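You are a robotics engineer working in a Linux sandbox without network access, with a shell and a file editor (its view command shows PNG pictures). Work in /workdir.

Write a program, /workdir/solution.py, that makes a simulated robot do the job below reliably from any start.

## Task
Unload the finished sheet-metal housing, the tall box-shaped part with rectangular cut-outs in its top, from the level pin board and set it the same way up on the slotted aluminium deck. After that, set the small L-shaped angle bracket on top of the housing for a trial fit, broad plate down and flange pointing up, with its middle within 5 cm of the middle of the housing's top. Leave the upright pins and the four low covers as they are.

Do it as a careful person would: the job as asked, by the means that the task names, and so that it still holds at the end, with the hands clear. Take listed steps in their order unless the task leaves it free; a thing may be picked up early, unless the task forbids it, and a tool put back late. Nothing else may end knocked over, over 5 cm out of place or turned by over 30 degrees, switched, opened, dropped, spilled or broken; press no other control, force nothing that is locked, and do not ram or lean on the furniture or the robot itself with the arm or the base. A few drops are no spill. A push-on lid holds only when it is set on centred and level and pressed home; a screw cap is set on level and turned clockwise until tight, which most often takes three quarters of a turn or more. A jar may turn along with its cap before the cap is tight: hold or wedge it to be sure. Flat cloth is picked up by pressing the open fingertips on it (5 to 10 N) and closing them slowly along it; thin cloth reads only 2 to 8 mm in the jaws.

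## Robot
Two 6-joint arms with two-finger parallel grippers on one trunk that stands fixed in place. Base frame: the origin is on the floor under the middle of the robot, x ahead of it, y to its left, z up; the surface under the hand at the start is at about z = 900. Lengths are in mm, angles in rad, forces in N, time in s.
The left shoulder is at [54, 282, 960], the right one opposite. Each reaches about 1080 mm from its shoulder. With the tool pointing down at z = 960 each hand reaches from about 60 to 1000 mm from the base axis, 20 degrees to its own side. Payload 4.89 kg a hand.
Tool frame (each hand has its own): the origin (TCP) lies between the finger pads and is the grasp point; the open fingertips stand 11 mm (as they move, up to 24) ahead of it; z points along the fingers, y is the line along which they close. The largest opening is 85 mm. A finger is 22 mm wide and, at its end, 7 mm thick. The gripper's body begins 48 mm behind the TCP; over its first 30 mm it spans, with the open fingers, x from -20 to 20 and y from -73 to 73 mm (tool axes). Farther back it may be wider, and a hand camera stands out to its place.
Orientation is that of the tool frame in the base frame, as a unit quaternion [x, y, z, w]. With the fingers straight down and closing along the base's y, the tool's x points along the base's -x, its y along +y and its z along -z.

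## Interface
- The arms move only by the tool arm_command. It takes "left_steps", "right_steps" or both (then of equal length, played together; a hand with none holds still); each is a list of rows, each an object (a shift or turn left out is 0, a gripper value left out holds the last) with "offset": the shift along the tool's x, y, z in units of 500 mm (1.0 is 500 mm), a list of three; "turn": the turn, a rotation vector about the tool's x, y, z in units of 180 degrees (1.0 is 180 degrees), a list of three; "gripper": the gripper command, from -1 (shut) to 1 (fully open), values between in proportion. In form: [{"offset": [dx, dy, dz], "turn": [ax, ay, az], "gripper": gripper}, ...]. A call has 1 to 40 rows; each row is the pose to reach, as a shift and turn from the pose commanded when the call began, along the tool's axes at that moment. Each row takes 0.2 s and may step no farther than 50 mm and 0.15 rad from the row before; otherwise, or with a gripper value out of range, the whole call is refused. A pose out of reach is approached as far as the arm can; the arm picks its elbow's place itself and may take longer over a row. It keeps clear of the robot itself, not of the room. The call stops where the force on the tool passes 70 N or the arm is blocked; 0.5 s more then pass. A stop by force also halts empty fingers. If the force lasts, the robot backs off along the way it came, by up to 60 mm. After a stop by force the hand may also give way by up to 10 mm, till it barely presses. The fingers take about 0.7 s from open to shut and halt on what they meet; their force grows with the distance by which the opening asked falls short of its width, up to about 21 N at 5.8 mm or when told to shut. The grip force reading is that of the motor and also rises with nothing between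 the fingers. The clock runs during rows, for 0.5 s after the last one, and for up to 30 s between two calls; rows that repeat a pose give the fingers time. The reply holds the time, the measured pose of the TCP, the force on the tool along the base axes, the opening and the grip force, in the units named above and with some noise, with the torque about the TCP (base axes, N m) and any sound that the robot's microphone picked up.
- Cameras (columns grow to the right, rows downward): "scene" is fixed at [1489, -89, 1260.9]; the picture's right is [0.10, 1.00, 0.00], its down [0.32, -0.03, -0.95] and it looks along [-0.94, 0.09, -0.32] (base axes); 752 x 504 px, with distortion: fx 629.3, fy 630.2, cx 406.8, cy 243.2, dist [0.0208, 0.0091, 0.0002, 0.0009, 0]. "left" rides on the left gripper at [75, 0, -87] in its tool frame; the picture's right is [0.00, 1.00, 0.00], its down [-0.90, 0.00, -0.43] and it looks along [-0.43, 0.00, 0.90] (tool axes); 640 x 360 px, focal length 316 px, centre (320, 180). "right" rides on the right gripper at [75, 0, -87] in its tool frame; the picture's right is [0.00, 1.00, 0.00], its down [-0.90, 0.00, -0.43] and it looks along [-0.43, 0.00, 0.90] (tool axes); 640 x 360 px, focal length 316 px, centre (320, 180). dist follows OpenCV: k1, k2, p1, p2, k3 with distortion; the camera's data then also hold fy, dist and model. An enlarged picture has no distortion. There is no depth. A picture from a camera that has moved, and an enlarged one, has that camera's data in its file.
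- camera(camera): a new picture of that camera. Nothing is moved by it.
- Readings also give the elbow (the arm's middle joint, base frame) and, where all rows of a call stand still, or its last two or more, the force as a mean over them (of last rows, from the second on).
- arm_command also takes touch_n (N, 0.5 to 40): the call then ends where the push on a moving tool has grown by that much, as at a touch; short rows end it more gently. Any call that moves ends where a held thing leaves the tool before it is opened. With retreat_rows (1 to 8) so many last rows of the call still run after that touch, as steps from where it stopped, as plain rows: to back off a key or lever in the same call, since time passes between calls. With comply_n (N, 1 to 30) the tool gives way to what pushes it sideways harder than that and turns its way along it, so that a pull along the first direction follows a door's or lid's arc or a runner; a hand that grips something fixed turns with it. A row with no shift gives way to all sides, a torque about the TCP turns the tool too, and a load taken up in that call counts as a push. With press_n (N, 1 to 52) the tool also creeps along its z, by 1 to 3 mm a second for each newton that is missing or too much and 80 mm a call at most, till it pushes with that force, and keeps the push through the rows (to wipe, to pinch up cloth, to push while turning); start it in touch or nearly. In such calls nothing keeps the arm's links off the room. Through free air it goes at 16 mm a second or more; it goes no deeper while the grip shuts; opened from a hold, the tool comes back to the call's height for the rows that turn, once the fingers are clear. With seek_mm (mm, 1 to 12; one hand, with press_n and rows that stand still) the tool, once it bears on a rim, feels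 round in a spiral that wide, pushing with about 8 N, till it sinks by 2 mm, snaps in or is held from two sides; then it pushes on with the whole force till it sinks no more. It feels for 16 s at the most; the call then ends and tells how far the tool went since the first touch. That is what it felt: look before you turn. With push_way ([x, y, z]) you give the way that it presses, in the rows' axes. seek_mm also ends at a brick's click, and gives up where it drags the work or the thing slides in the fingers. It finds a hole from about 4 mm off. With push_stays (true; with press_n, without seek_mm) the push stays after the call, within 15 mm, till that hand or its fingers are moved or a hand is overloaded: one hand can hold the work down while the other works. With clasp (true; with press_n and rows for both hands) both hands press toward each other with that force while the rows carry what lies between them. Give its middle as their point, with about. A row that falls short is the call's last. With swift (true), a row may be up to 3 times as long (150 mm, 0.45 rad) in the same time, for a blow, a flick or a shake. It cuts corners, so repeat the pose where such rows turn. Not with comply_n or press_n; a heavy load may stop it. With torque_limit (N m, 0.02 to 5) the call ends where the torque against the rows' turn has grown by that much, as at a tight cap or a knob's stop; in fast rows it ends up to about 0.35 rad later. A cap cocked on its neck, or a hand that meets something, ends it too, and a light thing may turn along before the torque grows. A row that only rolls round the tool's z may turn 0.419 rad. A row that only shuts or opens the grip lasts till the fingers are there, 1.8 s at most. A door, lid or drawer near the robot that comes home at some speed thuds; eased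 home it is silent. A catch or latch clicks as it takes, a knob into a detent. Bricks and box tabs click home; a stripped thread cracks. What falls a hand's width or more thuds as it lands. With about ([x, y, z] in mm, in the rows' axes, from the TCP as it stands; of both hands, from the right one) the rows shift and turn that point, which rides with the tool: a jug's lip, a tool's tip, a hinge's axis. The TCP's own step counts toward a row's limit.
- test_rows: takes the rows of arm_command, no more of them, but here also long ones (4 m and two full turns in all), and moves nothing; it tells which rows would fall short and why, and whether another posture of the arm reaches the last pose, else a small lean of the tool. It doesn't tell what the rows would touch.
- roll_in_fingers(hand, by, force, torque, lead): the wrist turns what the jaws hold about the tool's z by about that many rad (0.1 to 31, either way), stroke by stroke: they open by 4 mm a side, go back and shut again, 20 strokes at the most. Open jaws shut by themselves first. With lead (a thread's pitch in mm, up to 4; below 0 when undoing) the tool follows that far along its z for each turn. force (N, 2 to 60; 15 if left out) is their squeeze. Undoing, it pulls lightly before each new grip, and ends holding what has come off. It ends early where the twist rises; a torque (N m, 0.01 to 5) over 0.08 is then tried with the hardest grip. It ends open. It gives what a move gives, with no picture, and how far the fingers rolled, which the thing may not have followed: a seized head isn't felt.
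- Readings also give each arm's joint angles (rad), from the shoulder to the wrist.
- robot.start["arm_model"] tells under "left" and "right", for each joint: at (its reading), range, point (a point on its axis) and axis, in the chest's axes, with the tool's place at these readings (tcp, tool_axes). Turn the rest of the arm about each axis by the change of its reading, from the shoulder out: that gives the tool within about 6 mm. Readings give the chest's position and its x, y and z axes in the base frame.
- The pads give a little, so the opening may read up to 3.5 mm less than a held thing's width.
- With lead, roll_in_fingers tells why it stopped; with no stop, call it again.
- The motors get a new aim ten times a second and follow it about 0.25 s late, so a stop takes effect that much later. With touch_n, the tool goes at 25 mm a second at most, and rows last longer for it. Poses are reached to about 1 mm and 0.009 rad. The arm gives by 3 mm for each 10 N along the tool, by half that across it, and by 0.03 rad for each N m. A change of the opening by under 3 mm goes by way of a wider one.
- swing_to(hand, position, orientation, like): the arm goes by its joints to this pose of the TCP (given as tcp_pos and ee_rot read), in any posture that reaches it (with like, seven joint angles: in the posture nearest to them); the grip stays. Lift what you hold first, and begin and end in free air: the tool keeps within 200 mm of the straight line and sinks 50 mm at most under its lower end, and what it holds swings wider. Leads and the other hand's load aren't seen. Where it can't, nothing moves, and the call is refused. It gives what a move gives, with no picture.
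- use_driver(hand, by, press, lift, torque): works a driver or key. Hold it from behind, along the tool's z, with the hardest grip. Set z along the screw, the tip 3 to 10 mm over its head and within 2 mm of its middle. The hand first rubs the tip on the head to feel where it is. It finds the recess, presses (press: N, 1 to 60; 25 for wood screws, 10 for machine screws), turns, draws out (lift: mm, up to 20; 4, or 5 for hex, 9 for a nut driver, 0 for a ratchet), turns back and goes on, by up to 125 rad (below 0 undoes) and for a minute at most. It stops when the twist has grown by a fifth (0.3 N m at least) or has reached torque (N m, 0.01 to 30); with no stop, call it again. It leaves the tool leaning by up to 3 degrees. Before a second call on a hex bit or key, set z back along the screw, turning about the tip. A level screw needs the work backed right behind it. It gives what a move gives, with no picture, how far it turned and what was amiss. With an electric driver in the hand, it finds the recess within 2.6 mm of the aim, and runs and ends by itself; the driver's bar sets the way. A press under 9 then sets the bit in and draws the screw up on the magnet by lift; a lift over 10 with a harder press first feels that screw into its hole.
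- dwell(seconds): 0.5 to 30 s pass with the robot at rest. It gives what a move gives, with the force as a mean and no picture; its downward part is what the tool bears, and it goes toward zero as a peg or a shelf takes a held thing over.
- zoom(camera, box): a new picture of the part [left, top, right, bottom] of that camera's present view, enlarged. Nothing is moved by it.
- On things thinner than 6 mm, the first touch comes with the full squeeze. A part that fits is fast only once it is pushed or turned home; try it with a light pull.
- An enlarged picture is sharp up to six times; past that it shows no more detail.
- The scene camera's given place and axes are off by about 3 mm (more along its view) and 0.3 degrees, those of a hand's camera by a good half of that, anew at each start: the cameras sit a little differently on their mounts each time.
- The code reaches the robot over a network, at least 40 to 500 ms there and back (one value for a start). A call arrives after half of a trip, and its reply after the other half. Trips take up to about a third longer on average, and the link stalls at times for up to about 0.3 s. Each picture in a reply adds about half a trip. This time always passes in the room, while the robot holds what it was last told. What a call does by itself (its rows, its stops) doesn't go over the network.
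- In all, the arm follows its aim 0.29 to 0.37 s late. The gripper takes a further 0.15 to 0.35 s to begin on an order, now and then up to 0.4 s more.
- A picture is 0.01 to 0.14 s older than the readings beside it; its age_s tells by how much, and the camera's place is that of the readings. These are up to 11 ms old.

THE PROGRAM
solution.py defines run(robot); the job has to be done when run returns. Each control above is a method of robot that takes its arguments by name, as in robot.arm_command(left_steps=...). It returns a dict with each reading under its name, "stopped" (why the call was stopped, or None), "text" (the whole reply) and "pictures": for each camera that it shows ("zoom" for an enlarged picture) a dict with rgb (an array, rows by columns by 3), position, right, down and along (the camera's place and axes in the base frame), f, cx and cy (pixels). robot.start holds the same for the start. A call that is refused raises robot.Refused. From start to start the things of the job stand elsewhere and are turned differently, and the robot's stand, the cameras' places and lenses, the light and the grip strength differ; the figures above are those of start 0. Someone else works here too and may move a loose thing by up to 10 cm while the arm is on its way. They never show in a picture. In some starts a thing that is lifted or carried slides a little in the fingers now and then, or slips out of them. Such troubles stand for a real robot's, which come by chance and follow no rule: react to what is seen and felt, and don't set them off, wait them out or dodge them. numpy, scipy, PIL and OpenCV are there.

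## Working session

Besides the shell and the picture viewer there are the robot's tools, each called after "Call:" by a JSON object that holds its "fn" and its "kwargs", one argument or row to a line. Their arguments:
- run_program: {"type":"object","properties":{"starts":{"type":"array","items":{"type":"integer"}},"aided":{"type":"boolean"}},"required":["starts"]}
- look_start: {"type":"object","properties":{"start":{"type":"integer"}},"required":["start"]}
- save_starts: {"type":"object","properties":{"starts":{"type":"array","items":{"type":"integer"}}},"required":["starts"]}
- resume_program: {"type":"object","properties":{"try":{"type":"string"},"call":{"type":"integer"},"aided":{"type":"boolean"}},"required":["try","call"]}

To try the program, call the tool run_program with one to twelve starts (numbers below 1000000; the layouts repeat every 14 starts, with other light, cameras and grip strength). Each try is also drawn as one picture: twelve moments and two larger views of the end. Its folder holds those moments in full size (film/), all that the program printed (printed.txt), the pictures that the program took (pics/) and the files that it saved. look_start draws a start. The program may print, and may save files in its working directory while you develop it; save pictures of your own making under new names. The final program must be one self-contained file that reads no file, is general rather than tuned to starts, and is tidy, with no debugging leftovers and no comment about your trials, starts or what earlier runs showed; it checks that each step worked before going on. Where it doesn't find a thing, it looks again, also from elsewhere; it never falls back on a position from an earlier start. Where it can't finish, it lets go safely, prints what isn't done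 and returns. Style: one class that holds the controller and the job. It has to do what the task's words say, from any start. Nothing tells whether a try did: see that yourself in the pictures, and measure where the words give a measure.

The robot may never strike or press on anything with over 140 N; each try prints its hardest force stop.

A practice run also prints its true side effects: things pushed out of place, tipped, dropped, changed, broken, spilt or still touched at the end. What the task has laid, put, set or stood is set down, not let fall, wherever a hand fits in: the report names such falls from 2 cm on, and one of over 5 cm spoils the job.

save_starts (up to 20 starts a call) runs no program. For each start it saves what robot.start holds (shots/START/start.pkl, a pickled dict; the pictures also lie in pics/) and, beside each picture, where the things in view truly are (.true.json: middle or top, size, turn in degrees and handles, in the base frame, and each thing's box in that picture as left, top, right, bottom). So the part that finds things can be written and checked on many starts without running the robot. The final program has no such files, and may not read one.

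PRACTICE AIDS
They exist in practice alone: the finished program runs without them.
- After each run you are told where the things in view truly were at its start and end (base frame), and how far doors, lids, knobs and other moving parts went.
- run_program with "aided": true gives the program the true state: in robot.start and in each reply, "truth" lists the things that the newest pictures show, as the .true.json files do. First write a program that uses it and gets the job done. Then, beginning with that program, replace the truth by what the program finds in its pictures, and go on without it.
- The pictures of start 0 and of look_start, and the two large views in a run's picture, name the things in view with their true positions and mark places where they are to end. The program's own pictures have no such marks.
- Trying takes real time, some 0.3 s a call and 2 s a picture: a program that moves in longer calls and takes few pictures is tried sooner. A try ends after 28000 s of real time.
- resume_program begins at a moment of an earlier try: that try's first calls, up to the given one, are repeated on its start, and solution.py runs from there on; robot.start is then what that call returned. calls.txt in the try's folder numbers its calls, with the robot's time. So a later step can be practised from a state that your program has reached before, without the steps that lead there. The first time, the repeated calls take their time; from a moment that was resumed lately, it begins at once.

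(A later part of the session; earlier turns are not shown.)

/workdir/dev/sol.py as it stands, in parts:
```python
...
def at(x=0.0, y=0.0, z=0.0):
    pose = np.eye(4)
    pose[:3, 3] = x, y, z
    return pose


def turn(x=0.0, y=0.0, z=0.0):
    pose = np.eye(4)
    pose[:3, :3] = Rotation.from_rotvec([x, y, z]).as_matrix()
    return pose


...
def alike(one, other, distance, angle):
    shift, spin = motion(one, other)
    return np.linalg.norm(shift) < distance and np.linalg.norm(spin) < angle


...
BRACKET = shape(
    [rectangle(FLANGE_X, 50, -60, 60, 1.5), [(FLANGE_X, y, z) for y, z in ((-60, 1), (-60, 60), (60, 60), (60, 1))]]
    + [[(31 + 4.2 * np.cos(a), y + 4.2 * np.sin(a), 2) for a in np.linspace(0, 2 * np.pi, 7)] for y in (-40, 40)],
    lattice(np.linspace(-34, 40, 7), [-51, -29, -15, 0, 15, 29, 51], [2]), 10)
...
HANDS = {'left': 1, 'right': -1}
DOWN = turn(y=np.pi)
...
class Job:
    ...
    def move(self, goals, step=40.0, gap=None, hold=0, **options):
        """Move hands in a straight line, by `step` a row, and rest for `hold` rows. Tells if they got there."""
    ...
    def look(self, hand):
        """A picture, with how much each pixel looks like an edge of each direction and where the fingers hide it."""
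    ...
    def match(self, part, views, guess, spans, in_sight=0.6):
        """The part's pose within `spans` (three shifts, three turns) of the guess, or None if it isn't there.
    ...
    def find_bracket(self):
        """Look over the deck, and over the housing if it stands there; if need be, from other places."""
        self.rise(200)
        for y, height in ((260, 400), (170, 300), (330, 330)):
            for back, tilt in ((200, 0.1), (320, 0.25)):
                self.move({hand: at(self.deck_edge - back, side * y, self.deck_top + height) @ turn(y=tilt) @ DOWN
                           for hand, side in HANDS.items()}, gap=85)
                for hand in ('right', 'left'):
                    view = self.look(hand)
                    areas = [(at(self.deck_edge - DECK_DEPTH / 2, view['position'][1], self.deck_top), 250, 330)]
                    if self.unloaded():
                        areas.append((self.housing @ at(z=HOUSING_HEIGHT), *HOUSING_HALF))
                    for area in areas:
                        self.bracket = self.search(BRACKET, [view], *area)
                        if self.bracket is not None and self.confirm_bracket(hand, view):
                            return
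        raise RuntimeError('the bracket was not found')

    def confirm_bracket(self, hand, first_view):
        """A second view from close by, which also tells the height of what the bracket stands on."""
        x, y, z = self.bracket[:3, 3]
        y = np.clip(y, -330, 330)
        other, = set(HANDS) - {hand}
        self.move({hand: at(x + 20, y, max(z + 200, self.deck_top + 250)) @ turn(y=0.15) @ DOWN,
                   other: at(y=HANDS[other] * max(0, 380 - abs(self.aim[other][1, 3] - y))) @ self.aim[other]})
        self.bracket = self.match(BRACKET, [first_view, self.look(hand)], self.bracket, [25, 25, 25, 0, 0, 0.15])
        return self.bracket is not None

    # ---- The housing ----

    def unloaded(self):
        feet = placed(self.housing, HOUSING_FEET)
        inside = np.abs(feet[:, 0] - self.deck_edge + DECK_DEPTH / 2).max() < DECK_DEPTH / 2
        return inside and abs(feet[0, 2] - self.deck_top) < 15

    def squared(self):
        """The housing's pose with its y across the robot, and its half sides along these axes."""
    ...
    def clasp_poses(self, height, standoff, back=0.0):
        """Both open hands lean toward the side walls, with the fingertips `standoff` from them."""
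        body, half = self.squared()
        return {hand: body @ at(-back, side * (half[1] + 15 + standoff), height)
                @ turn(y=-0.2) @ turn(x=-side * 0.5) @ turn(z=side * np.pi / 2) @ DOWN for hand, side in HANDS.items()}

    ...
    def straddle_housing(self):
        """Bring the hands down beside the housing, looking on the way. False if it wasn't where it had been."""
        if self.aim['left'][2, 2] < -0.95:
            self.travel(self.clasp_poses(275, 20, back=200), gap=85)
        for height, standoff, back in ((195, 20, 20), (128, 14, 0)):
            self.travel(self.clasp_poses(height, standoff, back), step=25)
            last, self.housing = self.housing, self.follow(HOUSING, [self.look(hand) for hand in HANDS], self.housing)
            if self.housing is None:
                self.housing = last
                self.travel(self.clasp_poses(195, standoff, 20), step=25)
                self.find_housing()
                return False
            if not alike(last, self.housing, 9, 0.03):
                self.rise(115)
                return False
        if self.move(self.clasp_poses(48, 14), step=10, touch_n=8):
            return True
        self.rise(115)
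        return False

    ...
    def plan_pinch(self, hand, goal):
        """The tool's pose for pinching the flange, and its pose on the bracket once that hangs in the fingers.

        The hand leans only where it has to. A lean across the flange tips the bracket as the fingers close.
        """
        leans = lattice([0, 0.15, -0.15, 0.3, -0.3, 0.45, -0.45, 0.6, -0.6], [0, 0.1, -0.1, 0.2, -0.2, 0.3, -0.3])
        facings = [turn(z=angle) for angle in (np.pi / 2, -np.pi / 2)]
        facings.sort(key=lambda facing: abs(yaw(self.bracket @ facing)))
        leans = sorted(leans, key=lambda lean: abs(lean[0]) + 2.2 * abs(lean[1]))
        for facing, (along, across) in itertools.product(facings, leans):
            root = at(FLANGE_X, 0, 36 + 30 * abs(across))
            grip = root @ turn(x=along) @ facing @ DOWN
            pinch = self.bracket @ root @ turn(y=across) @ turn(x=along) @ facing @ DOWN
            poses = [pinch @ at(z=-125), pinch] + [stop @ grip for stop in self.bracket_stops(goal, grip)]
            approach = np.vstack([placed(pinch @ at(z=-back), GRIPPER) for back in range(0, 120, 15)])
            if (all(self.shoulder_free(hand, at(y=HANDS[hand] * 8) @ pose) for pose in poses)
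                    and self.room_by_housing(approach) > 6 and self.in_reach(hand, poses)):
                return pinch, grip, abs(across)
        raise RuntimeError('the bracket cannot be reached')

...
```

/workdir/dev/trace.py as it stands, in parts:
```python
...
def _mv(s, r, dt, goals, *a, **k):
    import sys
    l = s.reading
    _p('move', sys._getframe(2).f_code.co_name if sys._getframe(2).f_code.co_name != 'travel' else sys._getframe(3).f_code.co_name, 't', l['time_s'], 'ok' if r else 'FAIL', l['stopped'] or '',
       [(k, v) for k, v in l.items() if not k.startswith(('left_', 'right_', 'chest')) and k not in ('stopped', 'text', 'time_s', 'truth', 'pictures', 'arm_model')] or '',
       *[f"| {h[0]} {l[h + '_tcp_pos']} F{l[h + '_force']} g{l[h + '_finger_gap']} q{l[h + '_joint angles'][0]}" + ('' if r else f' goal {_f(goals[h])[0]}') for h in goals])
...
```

```bash
cd /workdir; cat runs/008_start2/trace.txt | cut -c1-230
```

```text
move find_housing t 1.9 ok  [("left joints allow a turn about the tool's z of", [3.142, -2.793]), ("right joints allow a turn about the tool's z of", [2.793, -3.142])] | l [620.5, 221.5, 1271.9] F[-0.4, -0.3, 0.3] g85.0 q0.119 | r
   far_edge 665.1
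   match H 2 ([840.6, 62.5, 825.0], [0.0, 0.0, 0.0]) q 0.32 vis 1.00 2.4s pic 1
   match H 2 ([842.1, 64.0, 821.0], [0.0, 0.0, 0.0]) q 0.37 vis 1.00 0.2s pic 1
move find_bracket t 7.8 ok  [("left joints allow a turn about the tool's z of", [2.967, -2.967]), ("right joints allow a turn about the tool's z of", [2.967, -2.967])] | l [462.9, 259.5, 1298.1] F[-0.1, -0.7, -0.3] g85.0 q0.061 | 
   match B 1 ([429.1, -168.6, 900.0], [0.0, 0.0, -31.8]) q 0.33 vis 1.00 1.0s pic 2
   match B 1 ([429.4, -168.2, 895.5], [0.0, 0.0, -31.8]) q 0.35 vis 1.00 0.1s pic 2
move confirm_bracket t 11.5 ok  [("left joints allow a turn about the tool's z of", [2.967, -2.967]), ("right joints allow a turn about the tool's z of", [2.793, -3.316])] | r [449.9, -169.3, 1150.3] F[0.0, -0.1, -0.5] g85.2 q0.26
   match B 2 ([428.9, -167.9, 893.5], [0.0, 0.0, -31.2]) q 0.35 vis 1.00 0.3s pic 3
   route None 0.0s
move stand_by t 14.3 ok  [("left joints allow a turn about the tool's z of", [2.793, -3.142]), ("right joints allow a turn about the tool's z of", [2.793, -3.142])] | l [495.0, 367.8, 1222.8] F[0.5, 0.8, 0.2] g85.0 q-0.192 | r [49
   pinch ([387.0, -142.5, 929.5], [-88.3, 156.9, 0.0]) lean [0.0, 0.0, -1.0] 0.0
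move pinch_bracket t 17.7 ok  [("right joints allow a turn about the tool's z of", [3.665, -2.269])] | r [387.2, -141.8, 1055.3] F[0.2, -0.1, -1.0] g48.5 q0.389
   match B 1 ([429.2, -164.6, 892.0], [0.0, 0.0, -31.2]) q 0.38 vis 1.00 0.3s pic 4
move pinch_bracket t 20.4 ok  [("right joints allow a turn about the tool's z of", [3.665, -2.443])] | r [387.1, -137.7, 985.3] F[0.7, -0.4, -0.2] g48.1 q0.398
   match B 1 ([428.5, -164.7, 894.0], [0.0, 0.0, -31.2]) q 0.40 vis 0.90 0.4s pic 5
move pinch_bracket t 24.8 ok  [("right joints allow a turn about the tool's z of", [3.665, -2.269])] | r [386.5, -141.0, 930.0] F[0.4, -0.2, -0.4] g48.1 q0.391
move pinch_bracket t 27.1 ok  [("right joints allow a turn about the tool's z of", [3.665, -2.269])] | r [387.6, -139.9, 929.9] F[-0.5, -0.4, 0.2] g2.2 q0.391
move pinch_bracket t 28.8 ok  [("right joints allow a turn about the tool's z of", [3.665, -2.269])] | r [386.5, -139.7, 946.1] F[-0.5, -0.7, -0.2] g2.2 q0.393
move carry_bracket t 31.6 ok  [("right joints allow a turn about the tool's z of", [4.014, -1.92])] | r [483.5, -294.0, 947.9] F[0.8, -0.6, 0.7] g2.2 q-0.017
   match B 1 ([526.1, -318.3, 894.9], [0.0, -0.0, -31.4]) q 0.34 vis 0.69 0.3s pic 6
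move let_go t 34.0 FAIL stopped in row 3 (right hand): the force on the tool changed by as much as was asked; the commanded pose now lies on the row's line, as far along as the tool got [("right joints allow a turn about the tool'
move let_go t 36.4 ok  [("right joints allow a turn about the tool's z of", [4.014, -1.92])] | r [483.4, -294.1, 947.9] F[-0.9, 0.0, -1.0] g48.1 q-0.019
move move_bracket t 38.0 ok  [("right joints allow a turn about the tool's z of", [4.014, -1.92])] | r [483.0, -294.1, 988.4] F[0.2, -0.4, -0.2] g48.1 q-0.019
move rise t 40.0 ok  [("right joints allow a turn about the tool's z of", [4.014, -1.92])] | r [483.3, -293.9, 1063.9] F[-1.0, 0.2, -0.4] g48.1 q-0.019
   match B 1 ([525.7, -319.0, 896.0], [0.0, 0.0, -31.2]) q 0.37 vis 1.00 0.3s pic 7
   route [[-3.0, 0.0, 12.0], [-6.0, 0.0, 90.0], [-36.0, 0.0, 90.0], [-381.0, 0.0, 90.0]] 0.0s
move straddle_housing t 46.6 ok  [("left joints allow a turn about the tool's z of", [4.363, -1.571]), ("right joints allow a turn about the tool's z of", [1.396, -4.712])] | l [641.0, 247.9, 1096.2] F[0.5, -0.3, -0.2] g85.0 q-0.1
move straddle_housing t 49.3 ok  [("left joints allow a turn about the tool's z of", [4.363, -1.571]), ("right joints allow a turn about the tool's z of", [1.396, -4.712])] | l [823.6, 248.4, 1015.4] F[0.1, -0.5, -0.8] g85.0 q-0.1
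   match H 2 ([840.1, 63.0, 820.5], [0.0, 0.0, 0.2]) q 0.39 vis 0.94 0.7s pic 9
move straddle_housing t 52.8 ok  [("left joints allow a turn about the tool's z of", [4.363, -1.571]), ("right joints allow a turn about the tool's z of", [1.396, -4.712])] | l [838.2, 242.1, 948.7] F[-0.4, -0.7, -0.7] g85.0 q-0.0
   match H 2 ([840.6, 62.5, 820.5], [0.0, 0.0, 0.7]) q 0.35 vis 0.70 0.8s pic 11
move straddle_housing t 59.2 ok  [("left joints allow a turn about the tool's z of", [4.538, -1.571]), ("right joints allow a turn about the tool's z of", [1.396, -4.538])] | l [838.3, 241.8, 867.6] F[-1.3, 0.3, 0.4] g85.0 q-0.098
   route [[-3.0, 0.0, 12.0], [-6.0, 0.0, 91.0], [-36.0, 1.0, 91.0], [-381.0, 1.0, 91.0]] 0.0s
move shift_housing t 61.1 ok  [("left joints allow a turn about the tool's z of", [4.538, -1.571]), ("right joints allow a turn about the tool's z of", [1.396, -4.712])] | l [838.8, 229.9, 868.3] F[-0.3, 0.1, -0.3] g85.0 q-0.082 |
move carry t 63.9 ok  [("left joints allow a turn about the tool's z of", [4.538, -1.396]), ("right joints allow a turn about the tool's z of", [1.222, -4.712])] | l [839.2, 226.9, 868.7] F[-0.7, 40.0, -2.1] g85.7 q-0.072 | r [844
move carry t 66.1 ok  [("left joints allow a turn about the tool's z of", [4.538, -1.396]), ("right joints allow a turn about the tool's z of", [1.222, -4.712])] | l [836.6, 226.9, 878.2] F[-2.0, 39.5, -5.1] g85.7 q-0.072 | r [841
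move carry t 70.5 ok  [("left joints allow a turn about the tool's z of", [4.538, -1.396]), ("right joints allow a turn about the tool's z of", [1.222, -4.712])] | l [833.3, 226.7, 959.1] F[-1.6, 39.6, -3.9] g85.7 q-0.072 | r [838
move carry t 73.4 ok  [("left joints allow a turn about the tool's z of", [4.538, -1.396]), ("right joints allow a turn about the tool's z of", [1.222, -4.712])] | l [803.3, 228.5, 959.3] F[-2.3, 39.4, -3.9] g85.7 q-0.077 | r [808
move move t 80.2 ok  [("left joints allow a turn about the tool's z of", [4.538, -1.571]), ("right joints allow a turn about the tool's z of", [1.222, -4.712])] | l [629.4, 228.9, 959.7] F[-1.3, 39.8, -3.8] g85.7 q-0.103 | r [634.
move move t 87.7 ok  [("left joints allow a turn about the tool's z of", [4.363, -1.571]), ("right joints allow a turn about the tool's z of", [1.222, -4.712])] | l [458.0, 228.6, 960.0] F[-1.2, 40.7, -5.4] g85.7 q-0.155 | r [462.
move carry t 87.7 ok  [("left joints allow a turn about the tool's z of", [4.363, -1.571]), ("right joints allow a turn about the tool's z of", [1.222, -4.712])] | l [458.0, 228.6, 960.0] F[-1.2, 40.7, -5.4] g85.7 q-0.155 | r [462
move carry t 89.7 ok  [("left joints allow a turn about the tool's z of", [4.363, -1.571]), ("right joints allow a turn about the tool's z of", [1.222, -4.712])] | l [458.2, 228.6, 957.7] F[-1.5, 40.8, -4.1] g85.7 q-0.155 | r [462
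move carry t 91.7 ok  [("left joints allow a turn about the tool's z of", [4.363, -1.571]), ("right joints allow a turn about the tool's z of", [1.222, -4.712])] | l [458.1, 228.7, 954.3] F[-1.8, 41.4, -4.3] g85.7 q-0.155 | r [462
move carry t 93.8 ok  [("left joints allow a turn about the tool's z of", [4.363, -1.571]), ("right joints allow a turn about the tool's z of", [1.222, -4.712])] | l [457.4, 228.3, 952.4] F[-1.8, 40.8, -4.1] g85.7 q-0.155 | r [462
move carry t 95.8 ok  [("left joints allow a turn about the tool's z of", [4.363, -1.571]), ("right joints allow a turn about the tool's z of", [1.222, -4.712])] | l [457.6, 228.4, 949.8] F[-1.7, 40.1, -4.3] g85.7 q-0.155 | r [462
move carry t 98.0 ok  [("left joints allow a turn about the tool's z of", [4.363, -1.571]), ("right joints allow a turn about the tool's z of", [1.222, -4.712])] | l [457.9, 228.0, 947.0] F[-1.5, 41.9, -4.0] g85.7 q-0.154 | r [462
move carry t 100.1 ok  [("left joints allow a turn about the tool's z of", [4.363, -1.571]), ("right joints allow a turn about the tool's z of", [1.222, -4.712])] | l [457.8, 228.4, 944.9] F[-2.3, 40.9, -4.3] g85.7 q-0.155 | r [46
move carry t 102.2 ok  [("left joints allow a turn about the tool's z of", [4.363, -1.571]), ("right joints allow a turn about the tool's z of", [1.222, -4.712])] | l [457.9, 228.0, 943.7] F[-2.8, 39.4, -0.5] g85.7 q-0.155 | r [46
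move put_housing_down t 104.2 ok  [("left joints allow a turn about the tool's z of", [4.363, -1.571]), ("right joints allow a turn about the tool's z of", [1.222, -4.712])] | l [458.2, 229.8, 942.8] F[-0.5, -0.8, -0.6] g85.4 q-0.
move put_housing_down t 106.2 ok  [("left joints allow a turn about the tool's z of", [4.363, -1.571]), ("right joints allow a turn about the tool's z of", [1.222, -4.712])] | l [456.8, 240.8, 943.6] F[0.4, -0.7, 0.3] g85.4 q-0.20
move rise t 108.7 ok  [("left joints allow a turn about the tool's z of", [4.363, -1.571]), ("right joints allow a turn about the tool's z of", [1.222, -4.712])] | l [457.3, 240.3, 1100.2] F[-0.3, 0.5, -0.4] g85.4 q-0.202 | r [461
   match H 2 ([458.8, 63.5, 895.3], [0.0, 0.0, 0.2]) q 0.42 vis 0.96 0.8s pic 13
move stand_by t 114.5 ok  [("left joints allow a turn about the tool's z of", [2.793, -3.142]), ("right joints allow a turn about the tool's z of", [2.793, -3.142])] | l [495.5, 370.6, 1223.1] F[-0.6, 0.5, 0.0] g85.4 q-0.197 | r [
   pinch ([483.8, -293.6, 932.0], [-88.3, 156.9, 0.0]) lean [0.0, 0.0, -1.0] 0.0
move pinch_bracket t 117.8 ok  [("right joints allow a turn about the tool's z of", [4.014, -1.92])] | r [483.9, -295.3, 1056.7] F[-0.1, 0.2, 0.4] g48.1 q-0.024
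   match B 1 ([525.7, -319.0, 895.0], [0.0, 0.0, -31.8]) q 0.37 vis 1.00 0.3s pic 14
move pinch_bracket t 120.2 ok  [("right joints allow a turn about the tool's z of", [4.014, -1.92])] | r [483.1, -292.7, 989.0] F[0.0, 0.6, -0.1] g48.1 q-0.017
   match B 1 ([526.6, -318.4, 894.5], [0.0, 0.0, -31.8]) q 0.37 vis 0.90 0.3s pic 15
move pinch_bracket t 124.5 ok  [("right joints allow a turn about the tool's z of", [4.014, -1.92])] | r [484.8, -292.8, 931.2] F[0.0, 0.0, 0.3] g48.1 q-0.017
move pinch_bracket t 127.0 ok  [("right joints allow a turn about the tool's z of", [4.014, -1.92])] | r [484.8, -292.1, 932.1] F[-0.5, -0.3, -0.2] g1.8 q-0.016
move pinch_bracket t 128.7 ok  [("right joints allow a turn about the tool's z of", [4.014, -1.92])] | r [484.6, -293.2, 949.2] F[-0.3, 0.0, -1.5] g1.8 q-0.019
move carry_bracket t 130.9 ok  [("right joints allow a turn about the tool's z of", [3.665, -2.269])] | r [463.1, -166.0, 948.4] F[0.2, 0.2, -0.5] g1.8 q0.276
   match B 1 ([504.2, -192.4, 910.7], [0.7, 0.0, -31.6]) q 0.35 vis 0.66 0.3s pic 16
move carry_bracket t 133.9 ok  [("right joints allow a turn about the tool's z of", [3.665, -2.269])] | r [462.3, -167.3, 1042.3] F[-0.8, -1.1, -0.7] g1.8 q0.272
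move carry_bracket t 137.4 ok  [("right joints allow a turn about the tool's z of", [3.316, -2.793])] | r [415.8, 90.3, 1043.3] F[0.1, 0.4, -0.8] g1.8 q0.744
   match B 1 ([458.0, 65.7, 993.6], [4.4, -1.0, -31.6]) q 0.35 vis 0.68 0.3s pic 17
move carry_bracket t 139.7 ok  [("right joints allow a turn about the tool's z of", [3.316, -2.793])] | r [419.4, 90.8, 1054.9] F[-0.1, 0.5, -0.1] g1.8 q0.749
move move t 143.0 FAIL stopped in row 12 (right hand): the force on the tool changed by as much as was asked; the commanded pose now lies on the row's line, as far along as the tool got [("right joints allow a turn about the tool'
move let_go t 143.0 FAIL stopped in row 12 (right hand): the force on the tool changed by as much as was asked; the commanded pose now lies on the row's line, as far along as the tool got [("right joints allow a turn about the too
move let_go t 145.2 ok  [("right joints allow a turn about the tool's z of", [3.316, -2.793])] | r [421.1, 91.3, 1028.5] F[0.7, -0.2, 0.9] g48.1 q0.747
move move_bracket t 146.8 ok  [("right joints allow a turn about the tool's z of", [3.316, -2.793])] | r [422.0, 93.4, 1069.0] F[-0.4, 0.1, 0.6] g48.1 q0.749
move rise t 148.7 ok  [("right joints allow a turn about the tool's z of", [3.316, -2.793])] | r [422.4, 93.2, 1150.4] F[0.4, 0.2, -0.4] g48.1 q0.747
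   match B 1 ([458.9, 62.5, 983.3], [0.0, 0.0, -31.2]) q 0.32 vis 0.96 0.2s pic 18
move fit_bracket t 152.4 ok  [("left joints allow a turn about the tool's z of", [2.967, -3.142]), ("right joints allow a turn about the tool's z of", [2.793, -3.142])] | l [468.0, 253.1, 1220.8] F[0.2, 0.1, 0.0] g85.4 q-0.061 | r
   match H 2 ([460.3, 62.0, 894.8], [0.0, 0.0, -0.0]) q 0.20 vis 0.98 0.7s pic 20
   match B 2 ([462.1, 60.0, 984.3], [0.0, 0.0, -31.8]) q 0.24 vis 1.00 0.2s pic 20
```

View /workdir/runs/008_start2/film.png

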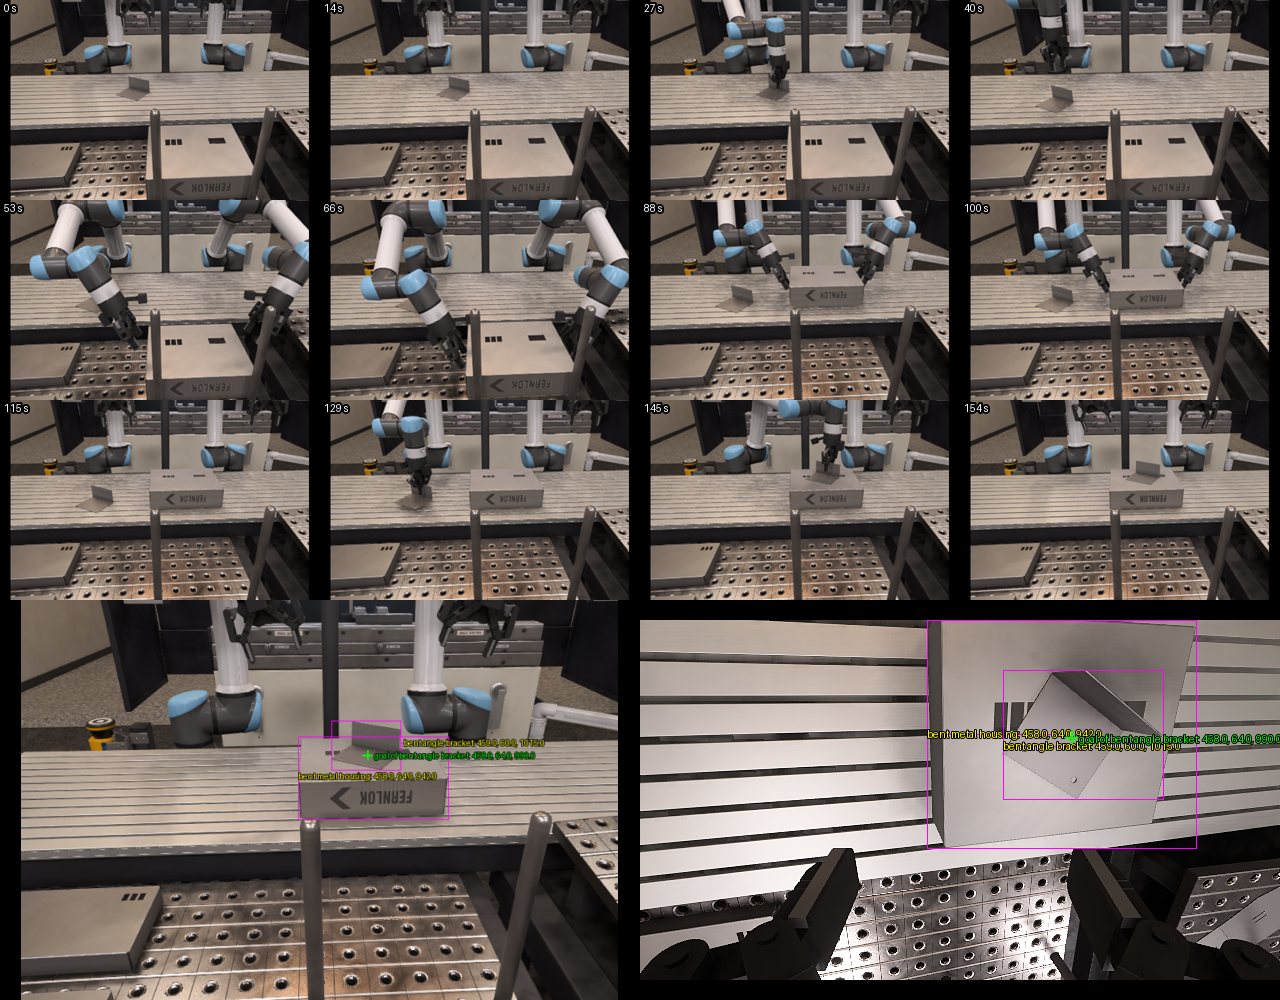

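```bash
cd /workdir/dev; python3 - <<'E'
s=open('sol.py').read()
a=s.index("    def confirm_bracket"); b=s.index("    # ---- The housing")
s=s[:a]+'''    def confirm_bracket(self, first_view):
        """A second view from close by, which also tells the height of what the bracket stands on."""
        x, y, z = self.bracket[:3, 3]
        hand = 'left' if y > 0 else 'right'
        y = HANDS[hand] * np.clip(abs(y), 100, 330)
        self.move({hand: at(x + 20, y, max(z + 200, self.deck_top + 250)) @ turn(y=0.15) @ DOWN})
        self.bracket = self.match(BRACKET, [first_view, self.look(hand)], self.bracket, [25, 25, 25, 0, 0, 0.15])
        return self.bracket is not None

'''+s[b:]
s=s.replace("self.confirm_bracket(hand, view)","self.confirm_bracket(view)")
s=s.replace("if self.aim['left'][2, 2] < -0.95:","if not alike(self.aim['left'], self.clasp_poses(195, 20)['left'], 200, 0.6):")
s=s.replace("36 + 30 * abs(across)","38 + 30 * abs(across)")
open('sol.py','w').write(s)
t=open('trace.py').read()
t=t.replace("('left_', 'right_', 'chest')","('left_', 'right_', 'chest', 'left joints', 'right joints')").replace("l['stopped'] or ''","(l['stopped'] or '')[:90]")
open('trace.py','w').write(t)
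E
cat sol.py trace.py > ../solution.py
```

```text
(no output)
```

Call:
{"fn": "run_program", "kwargs": {
  "starts": [1,3,4,5,6,7,8,9,10,11,12,13]
}}

```text
start 1: the program ran to its end; ended at 144 s after 69 calls; force stops 0; side effects: none; picture: runs/009_start1/film.png
truly, at the start (base frame, mm): bent metal housing middle [889.0, 113.0, 867.0], turned 90.0 degrees; slotted aluminium deck top [460.0, 230.0, 900.0], turned 90.0 degrees; bent angle bracket middle [444.0, -308.0, 930.0], turned -177.0 degrees; gauge probe middle [635.0, -668.0, 1145.0], slid to -0.0 (shut 0.0, open 28.0); locating pin middle [1027.0, 249.0, 964.0], turned 90.0 degrees
truly, at the end (base frame, mm): bent metal housing middle [507.0, 82.0, 942.0], turned 91.0 degrees; slotted aluminium deck top [460.0, 230.0, 900.0], turned 90.0 degrees; bent angle bracket middle [509.0, 81.0, 1015.0], turned -176.0 degrees
truly, parts that move: gauge probe slides from 0 (shut) to 28 (open) mm: -0 at the start, -0 to -0 on the way, -0 at the end; clipped blank flange turns from -100 (shut) to 100 (open) degrees: -0 at the start, -0 to -0 on the way, -0 at the end
Done: the housing stands on the deck, with the bracket 3 mm from the middle of its top.

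start 3: the program ran to its end; ended at 112 s after 57 calls; force stops 0; side effects: none; picture: runs/009_start3/film.png
truly, at the start (base frame, mm): bent metal housing middle [939.0, 13.0, 867.0], turned 90.0 degrees; slotted aluminium deck top [510.0, 130.0, 900.0], turned 90.0 degrees; bent angle bracket middle [537.0, -439.0, 930.0], turned 159.0 degrees
truly, at the end (base frame, mm): bent metal housing middle [559.0, 13.0, 942.0], turned 90.0 degrees; bent angle bracket middle [558.0, 14.0, 1015.0], turned 160.0 degrees
truly, parts that move: clipped blank flange turns from -100 (shut) to 100 (open) degrees: -0 at the start, -0 to -0 on the way, -0 at the end
Done: the housing stands on the deck, with the bracket 3 mm from the middle of its top.

start 4: the program ran to its end; ended at 111 s after 57 calls; force stops 0; side effects: none; picture: runs/009_start4/film.png
truly, at the start (base frame, mm): bent metal housing middle [839.0, 13.0, 867.0], turned 90.0 degrees; slotted aluminium deck top [410.0, 130.0, 900.0], turned 90.0 degrees; bent angle bracket middle [527.0, -327.0, 930.0], turned 170.0 degrees
truly, at the end (base frame, mm): bent metal housing middle [463.0, 14.0, 942.0], turned 90.0 degrees; bent angle bracket middle [463.0, 12.0, 1015.0], turned 170.0 degrees
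truly, parts that move: gauge probe slides from 0 (shut) to 28 (open) mm: -0 at the start, -0 to -0 on the way, -0 at the end; clipped blank flange turns from -100 (shut) to 100 (open) degrees: -0 at the start, -0 to -0 on the way, -0 at the end
Done: the housing stands on the deck, with the bracket 2 mm from the middle of its top.

start 5: the program ran to its end; ended at 109 s after 58 calls; force stops 0; side effects: none; picture: runs/009_start5/film.png
truly, at the start (base frame, mm): bent metal housing middle [939.0, 63.0, 867.0], turned 90.0 degrees; slotted aluminium deck top [510.0, 180.0, 900.0], turned 90.0 degrees; bent angle bracket middle [631.0, -233.0, 930.0], turned 148.0 degrees
truly, at the end (base frame, mm): bent metal housing middle [562.0, 83.0, 942.0], turned 90.0 degrees; bent angle bracket middle [560.0, 86.0, 1015.0], turned 148.0 degrees
truly, parts that move: clipped blank flange turns from -100 (shut) to 100 (open) degrees: -0 at the start, -0 to -0 on the way, -0 at the end
Done: the housing stands on the deck, with the bracket 5 mm from the middle of its top.

start 6: the program ran to its end; ended at 140 s after 82 calls; force stops 0; side effects: none; picture: runs/009_start6/film.png
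truly, at the start (base frame, mm): bent metal housing middle [839.0, 13.0, 867.0], turned 90.0 degrees; slotted aluminium deck top [410.0, 130.0, 900.0], turned 90.0 degrees; bent angle bracket middle [445.0, -406.0, 930.0], turned -11.0 degrees
truly, at the end (base frame, mm): bent metal housing middle [458.0, 13.0, 942.0], turned 90.0 degrees; slotted aluminium deck top [410.0, 130.0, 900.0], turned 90.0 degrees; bent angle bracket middle [458.0, 16.0, 1015.0], turned -11.0 degrees
truly, parts that move: clipped blank flange turns from -100 (shut) to 100 (open) degrees: -0 at the start, -0 to -0 on the way, -0 at the end
Done: the housing stands on the deck, with the bracket 4 mm from the middle of its top.

start 7: the program ran to its end; ended at 120 s after 61 calls; force stops 0; side effects: none; picture: runs/009_start7/film.png
truly, at the start (base frame, mm): bent metal housing middle [889.0, 63.0, 867.0], turned 90.0 degrees; slotted aluminium deck top [460.0, 180.0, 900.0], turned 90.0 degrees; bent angle bracket middle [359.0, -185.0, 930.0], turned -97.0 degrees
truly, at the end (base frame, mm): bent metal housing middle [542.0, 123.0, 942.0], turned 90.0 degrees; bent angle bracket middle [544.0, 123.0, 1015.0], turned -97.0 degrees
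truly, parts that move: clipped blank flange turns from -100 (shut) to 100 (open) degrees: -0 at the start, -0 to -0 on the way, -0 at the end
Done: the housing stands on the deck, with the bracket 4 mm from the middle of its top.

start 8: the program ran to its end; ended at 152 s after 69 calls; force stops 0; side effects: none; picture: runs/009_start8/film.png
truly, at the start (base frame, mm): bent metal housing middle [889.0, 63.0, 867.0], turned 90.0 degrees; slotted aluminium deck top [460.0, 180.0, 900.0], turned 90.0 degrees; bent angle bracket middle [408.0, -102.0, 930.0], turned -68.0 degrees
truly, at the end (base frame, mm): bent metal housing middle [539.0, 142.0, 942.0], turned 89.0 degrees; bent angle bracket middle [541.0, 145.0, 1015.0], turned -69.0 degrees
truly, parts that move: clipped blank flange turns from -100 (shut) to 100 (open) degrees: -0 at the start, -0 to -0 on the way, -0 at the end
Done: the housing stands on the deck, with the bracket 2 mm from the middle of its top.

start 9: the program ran to its end; ended at 245 s after 160 calls; force stops 0; side effects: none; picture: runs/009_start9/film.png
truly, at the start (base frame, mm): bent metal housing middle [889.0, 63.0, 867.0], turned 90.0 degrees; slotted aluminium deck top [460.0, 180.0, 900.0], turned 90.0 degrees; bent angle bracket middle [407.0, -407.0, 930.0], turned 6.0 degrees
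truly, at the end (base frame, mm): bent metal housing middle [514.0, 92.0, 942.0], turned 90.0 degrees; bent angle bracket middle [407.0, -407.0, 930.0], turned 6.0 degrees; gauge probe middle [635.0, -718.0, 1145.0], slid to -0.0 (shut 0.0, open 28.0); gauge test button middle [635.0, -785.0, 1199.0], slid to -0.0 (shut 0.0, open 4.0); gauge zero button middle [606.0, -811.0, 1199.0], slid to -0.0 (shut 0.0, open 4.0)
truly, parts that move: gauge probe slides from 0 (shut) to 28 (open) mm: -0 at the start, -0 to -0 on the way, -0 at the end; clipped blank flange turns from -100 (shut) to 100 (open) degrees: -0 at the start, -0 to -0 on the way, -0 at the end; gauge test button slides from 0 (shut) to 4 (open) mm: -0 at the start, -0 to -0 on the way, -0 at the end; gauge zero button slides from 0 (shut) to 4 (open) mm: -0 at the start, -0 to -0 on the way, -0 at the end
Not done: the bracket is not on the housing (the bracket could not be moved).

start 10: the program ran to its end; ended at 112 s after 56 calls; force stops 0; side effects: none; picture: runs/009_start10/film.png
truly, at the start (base frame, mm): bent metal housing middle [839.0, 63.0, 867.0], turned 90.0 degrees; slotted aluminium deck top [410.0, 180.0, 900.0], turned 90.0 degrees; bent angle bracket middle [604.0, -389.0, 930.0], turned 69.0 degrees
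truly, at the end (base frame, mm): bent metal housing middle [461.0, 61.0, 942.0], turned 90.0 degrees; bent angle bracket middle [462.0, 65.0, 1015.0], turned 68.0 degrees
truly, parts that move: gauge probe slides from 0 (shut) to 28 (open) mm: -0 at the start, -0 to -0 on the way, -0 at the end; clipped blank flange turns from -100 (shut) to 100 (open) degrees: -0 at the start, -0 to -0 on the way, -0 at the end; gauge test button slides from 0 (shut) to 4 (open) mm: -0 at the start, -0 to -0 on the way, -0 at the end; gauge zero button slides from 0 (shut) to 4 (open) mm: -0 at the start, -0 to -0 on the way, -0 at the end
Done: the housing stands on the deck, with the bracket 5 mm from the middle of its top.

start 11: the program ran to its end; ended at 102 s after 56 calls; force stops 0; side effects: none; picture: runs/009_start11/film.png
truly, at the start (base frame, mm): bent metal housing middle [939.0, 113.0, 867.0], turned 90.0 degrees; slotted aluminium deck top [510.0, 230.0, 900.0], turned 90.0 degrees; bent angle bracket middle [660.0, -124.0, 930.0], turned -30.0 degrees
truly, at the end (base frame, mm): bent metal housing middle [562.0, 191.0, 942.0], turned 90.0 degrees; bent angle bracket middle [559.0, 189.0, 1015.0], turned -30.0 degrees
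truly, parts that move: clipped blank flange turns from -100 (shut) to 100 (open) degrees: -0 at the start, -0 to -0 on the way, -0 at the end
Done: the housing stands on the deck, with the bracket 3 mm from the middle of its top.

start 12: the program ran to its end; ended at 108 s after 61 calls; force stops 0; side effects: none; picture: runs/009_start12/film.png
truly, at the start (base frame, mm): bent metal housing middle [889.0, 63.0, 867.0], turned 90.0 degrees; slotted aluminium deck top [460.0, 180.0, 900.0], turned 90.0 degrees; bent angle bracket middle [291.0, -293.0, 930.0], turned -83.0 degrees
truly, at the end (base frame, mm): bent metal housing middle [511.0, 62.0, 942.0], turned 90.0 degrees; bent angle bracket middle [510.0, 60.0, 1015.0], turned -83.0 degrees
truly, parts that move: clipped blank flange turns from -100 (shut) to 100 (open) degrees: -0 at the start, -0 to -0 on the way, -0 at the end
Done: the housing stands on the deck, with the bracket 3 mm from the middle of its top.

start 13: the program ran to its end; ended at 114 s after 59 calls; force stops 0; side effects: none; picture: runs/009_start13/film.png
truly, at the start (base frame, mm): bent metal housing middle [889.0, 63.0, 867.0], turned 90.0 degrees; slotted aluminium deck top [460.0, 180.0, 900.0], turned 90.0 degrees; bent angle bracket middle [578.0, -275.0, 930.0], turned 8.0 degrees
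truly, at the end (base frame, mm): bent metal housing middle [512.0, 72.0, 942.0], turned 90.0 degrees; bent angle bracket middle [510.0, 71.0, 1015.0], turned 8.0 degrees
truly, parts that move: clipped blank flange turns from -100 (shut) to 100 (open) degrees: -0 at the start, -0 to -0 on the way, -0 at the end
Done: the housing stands on the deck, with the bracket 2 mm from the middle of its top.
```

```bash
cd /workdir; grep -n "" runs/009_start9/trace.txt | sed -n '1,12p;34,70p' | cut -c1-260
```

```text
1:move find_housing t 1.8 ok   | l [618.8, 223.3, 1270.5] F[0.5, 0.1, -0.7] g85.3 q0.117 | r [621.8, -158.4, 1271.1] F[0.6, -0.2, -0.4] g85.0 q0.232
2:   far_edge 717.3
3:   match H 2 ([885.8, 60.0, 825.0], [0.0, 0.0, 0.0]) q 0.29 vis 1.00 2.7s pic 1
4:   match H 2 ([886.8, 61.0, 823.0], [0.0, 0.0, 0.0]) q 0.29 vis 1.00 0.2s pic 1
5:move find_bracket t 6.8 ok   | l [519.6, 258.0, 1300.1] F[-0.4, 0.7, 0.8] g85.3 q0.056 | r [516.0, -262.5, 1300.4] F[-0.2, 0.0, 1.1] g85.0 q0.047
6:   match B 1 ([415.3, -408.2, 900.0], [-0.0, -0.0, -179.9]) q 0.21 vis 0.91 1.0s pic 2
7:   match B 1 ([415.8, -411.7, 886.5], [-0.0, -0.0, -179.9]) q 0.19 vis 1.00 0.1s pic 2
8:move confirm_bracket t 9.9 ok   | r [435.3, -324.9, 1149.5] F[0.4, 0.7, -0.1] g85.0 q-0.096
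9:   match B 2 ([406.8, -408.7, 901.0], [-0.0, -0.0, -172.4]) q 0.18 vis 1.00 0.4s pic 3
10:   route [[-3.0, 0.0, 12.0], [-5.0, 0.0, 96.0], [-35.0, 0.0, 96.0], [-374.0, 0.0, 96.0]] 0.1s
11:move straddle_housing t 14.4 ok   | l [686.9, 244.4, 1097.1] F[-0.3, 0.9, 0.6] g85.3 q-0.129 | r [686.9, -128.4, 1096.0] F[-0.8, -1.2, 0.1] g85.0 q0.07
12:move straddle_housing t 16.8 ok   | l [863.6, 244.9, 1018.5] F[0.4, 0.5, 0.1] g85.3 q-0.098 | r [865.8, -124.1, 1019.3] F[-0.2, -0.1, -0.1] g85.0 q0.059
34:move move t 64.5 ok   | l [676.8, 255.9, 967.4] F[0.1, 41.5, -4.3] g85.7 q-0.143 | r [678.3, -72.8, 968.6] F[-0.3, -40.7, -4.3] g85.6 q0.171
35:move move t 71.5 ok   | l [513.0, 255.9, 967.6] F[0.0, 40.3, -5.1] g85.7 q-0.202 | r [513.8, -72.8, 968.0] F[0.7, -39.7, -3.7] g85.6 q0.234
36:move carry t 71.5 ok   | l [513.0, 255.9, 967.6] F[0.0, 40.3, -5.1] g85.7 q-0.202 | r [513.8, -72.8, 968.0] F[0.7, -39.7, -3.7] g85.6 q0.234
37:move carry t 73.3 ok   | l [512.8, 255.8, 965.5] F[0.0, 40.2, -3.7] g85.7 q-0.202 | r [513.6, -72.9, 965.9] F[-0.9, -41.0, -4.0] g85.6 q0.234
38:move carry t 75.2 ok   | l [513.0, 255.9, 962.8] F[-0.7, 39.3, -5.0] g85.7 q-0.202 | r [513.6, -72.8, 963.1] F[-0.2, -39.6, -4.9] g85.6 q0.234
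39:move carry t 77.0 ok   | l [512.4, 255.8, 959.7] F[-0.2, 39.4, -5.9] g85.7 q-0.202 | r [513.8, -72.7, 960.4] F[0.1, -40.3, -4.8] g85.6 q0.234
40:move carry t 78.8 ok   | l [512.5, 255.6, 957.3] F[0.5, 39.1, -4.4] g85.7 q-0.202 | r [514.0, -73.1, 957.4] F[0.5, -39.8, -4.6] g85.6 q0.232
41:move carry t 80.6 ok   | l [513.0, 255.4, 954.7] F[0.4, 39.9, -4.9] g85.7 q-0.202 | r [513.7, -72.9, 955.1] F[0.4, -40.2, -4.0] g85.6 q0.234
42:move carry t 82.4 ok   | l [512.7, 255.8, 951.8] F[-0.4, 40.8, -3.5] g85.7 q-0.202 | r [513.2, -72.9, 952.9] F[0.2, -40.6, -4.4] g85.6 q0.234
43:move carry t 84.2 ok   | l [513.1, 255.7, 949.2] F[0.2, 41.4, -4.5] g85.7 q-0.202 | r [514.2, -73.0, 950.3] F[-0.8, -41.5, -4.5] g85.6 q0.234
44:move carry t 86.0 ok   | l [513.1, 255.9, 947.7] F[0.7, 40.9, -5.1] g85.7 q-0.202 | r [514.2, -72.8, 948.4] F[-0.8, -41.7, -1.7] g85.6 q0.234
45:move carry t 87.8 ok   | l [512.8, 255.7, 946.3] F[0.9, 40.1, -1.2] g85.7 q-0.202 | r [514.2, -72.9, 948.3] F[-1.9, -39.2, 2.5] g85.6 q0.23
46:move put_housing_down t 89.7 ok   | l [512.7, 256.5, 945.7] F[0.2, 0.5, 0.2] g85.2 q-0.215 | r [512.8, -73.0, 946.4] F[-0.3, -0.9, 1.2] g85.2 q0.223
47:move put_housing_down t 91.5 ok   | l [513.4, 267.5, 946.0] F[0.4, -0.2, 0.0] g85.2 q-0.243 | r [513.8, -86.1, 948.9] F[0.4, 0.8, -0.1] g85.2 q0.195
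48:move rise t 93.7 ok   | l [513.2, 267.2, 1105.1] F[-0.1, -0.7, -0.3] g85.2 q-0.241 | r [515.4, -85.7, 1106.4] F[0.1, -0.8, -0.2] g85.2 q0.195
49:   match H 2 ([513.6, 92.1, 900.0], [0.0, 0.0, -0.5]) q 0.42 vis 0.96 0.7s pic 15
50:move stand_by t 98.5 ok   | l [545.2, 473.5, 1227.7] F[0.0, 0.2, 1.2] g85.2 q-0.389 | r [545.5, -200.7, 1229.5] F[-0.2, -0.2, -0.4] g85.2 q0.171
51:   pinch ([455.4, -402.2, 939.0], [118.6, 135.4, -0.0]) lean [0.0, -0.0, -1.0] 0.0
52:move pinch_bracket t 101.9 ok   | r [457.6, -400.3, 1061.3] F[-0.8, 0.7, -0.3] g48.3 q-0.295
53:   match B 1 ([407.5, -406.6, 898.0], [-0.0, -0.0, -173.5]) q 0.26 vis 1.00 0.2s pic 16
54:move pinch_bracket t 103.8 ok   | r [456.3, -401.8, 996.2] F[0.0, -0.7, 0.4] g48.3 q-0.298
55:   match B 1 ([407.0, -406.2, 898.0], [-0.0, -0.0, -173.5]) q 0.26 vis 0.90 0.4s pic 17
56:move pinch_bracket t 107.5 ok   | r [453.5, -402.6, 940.5] F[0.2, -0.3, -0.6] g48.3 q-0.304
57:move pinch_bracket t 108.9 ok   | r [456.0, -399.3, 938.6] F[0.9, 0.3, 0.1] g0.0 q-0.293
58:move let_go t 111.1 ok   | r [456.0, -399.3, 938.6] F[0.7, 0.0, 0.8] g47.4 q-0.293
59:move move_bracket t 112.5 ok   | r [456.6, -398.5, 978.0] F[0.4, 0.0, 0.6] g47.4 q-0.29
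60:move rise t 114.1 ok   | r [456.6, -399.1, 1070.2] F[-0.1, 0.7, 0.1] g47.4 q-0.291
61:   match B 1 ([407.5, -406.1, 898.0], [-0.0, -0.0, -173.5]) q 0.26 vis 1.00 0.3s pic 18
62:   pinch ([456.2, -400.5, 936.0], [119.8, 134.3, -0.0]) lean [0.0, -0.0, -1.0] 0.0
63:move pinch_bracket t 115.8 ok   | r [455.3, -401.4, 1061.4] F[-0.2, -1.4, 0.5] g47.4 q-0.298
64:   match B 1 ([407.0, -406.6, 899.5], [-0.0, -0.0, -173.5]) q 0.27 vis 1.00 0.3s pic 19
65:move pinch_bracket t 117.7 ok   | r [455.1, -400.9, 992.5] F[-0.4, 0.3, -0.1] g47.4 q-0.298
66:   match B 1 ([407.3, -409.1, 897.0], [-0.0, -0.0, -173.5]) q 0.21 vis 0.90 0.4s pic 20
67:move pinch_bracket t 121.4 ok   | r [457.1, -402.1, 936.6] F[0.1, 0.2, 0.7] g47.4 q-0.3
68:move pinch_bracket t 122.8 ok   | r [456.4, -403.6, 935.5] F[0.5, 0.2, -0.6] g0.0 q-0.304
69:move let_go t 124.9 ok   | r [456.4, -403.6, 935.4] F[0.0, 0.7, 0.0] g47.6 q-0.304
70:move move_bracket t 126.3 ok   | r [456.6, -404.9, 975.6] F[0.1, 0.3, 0.4] g47.6 q-0.307
```

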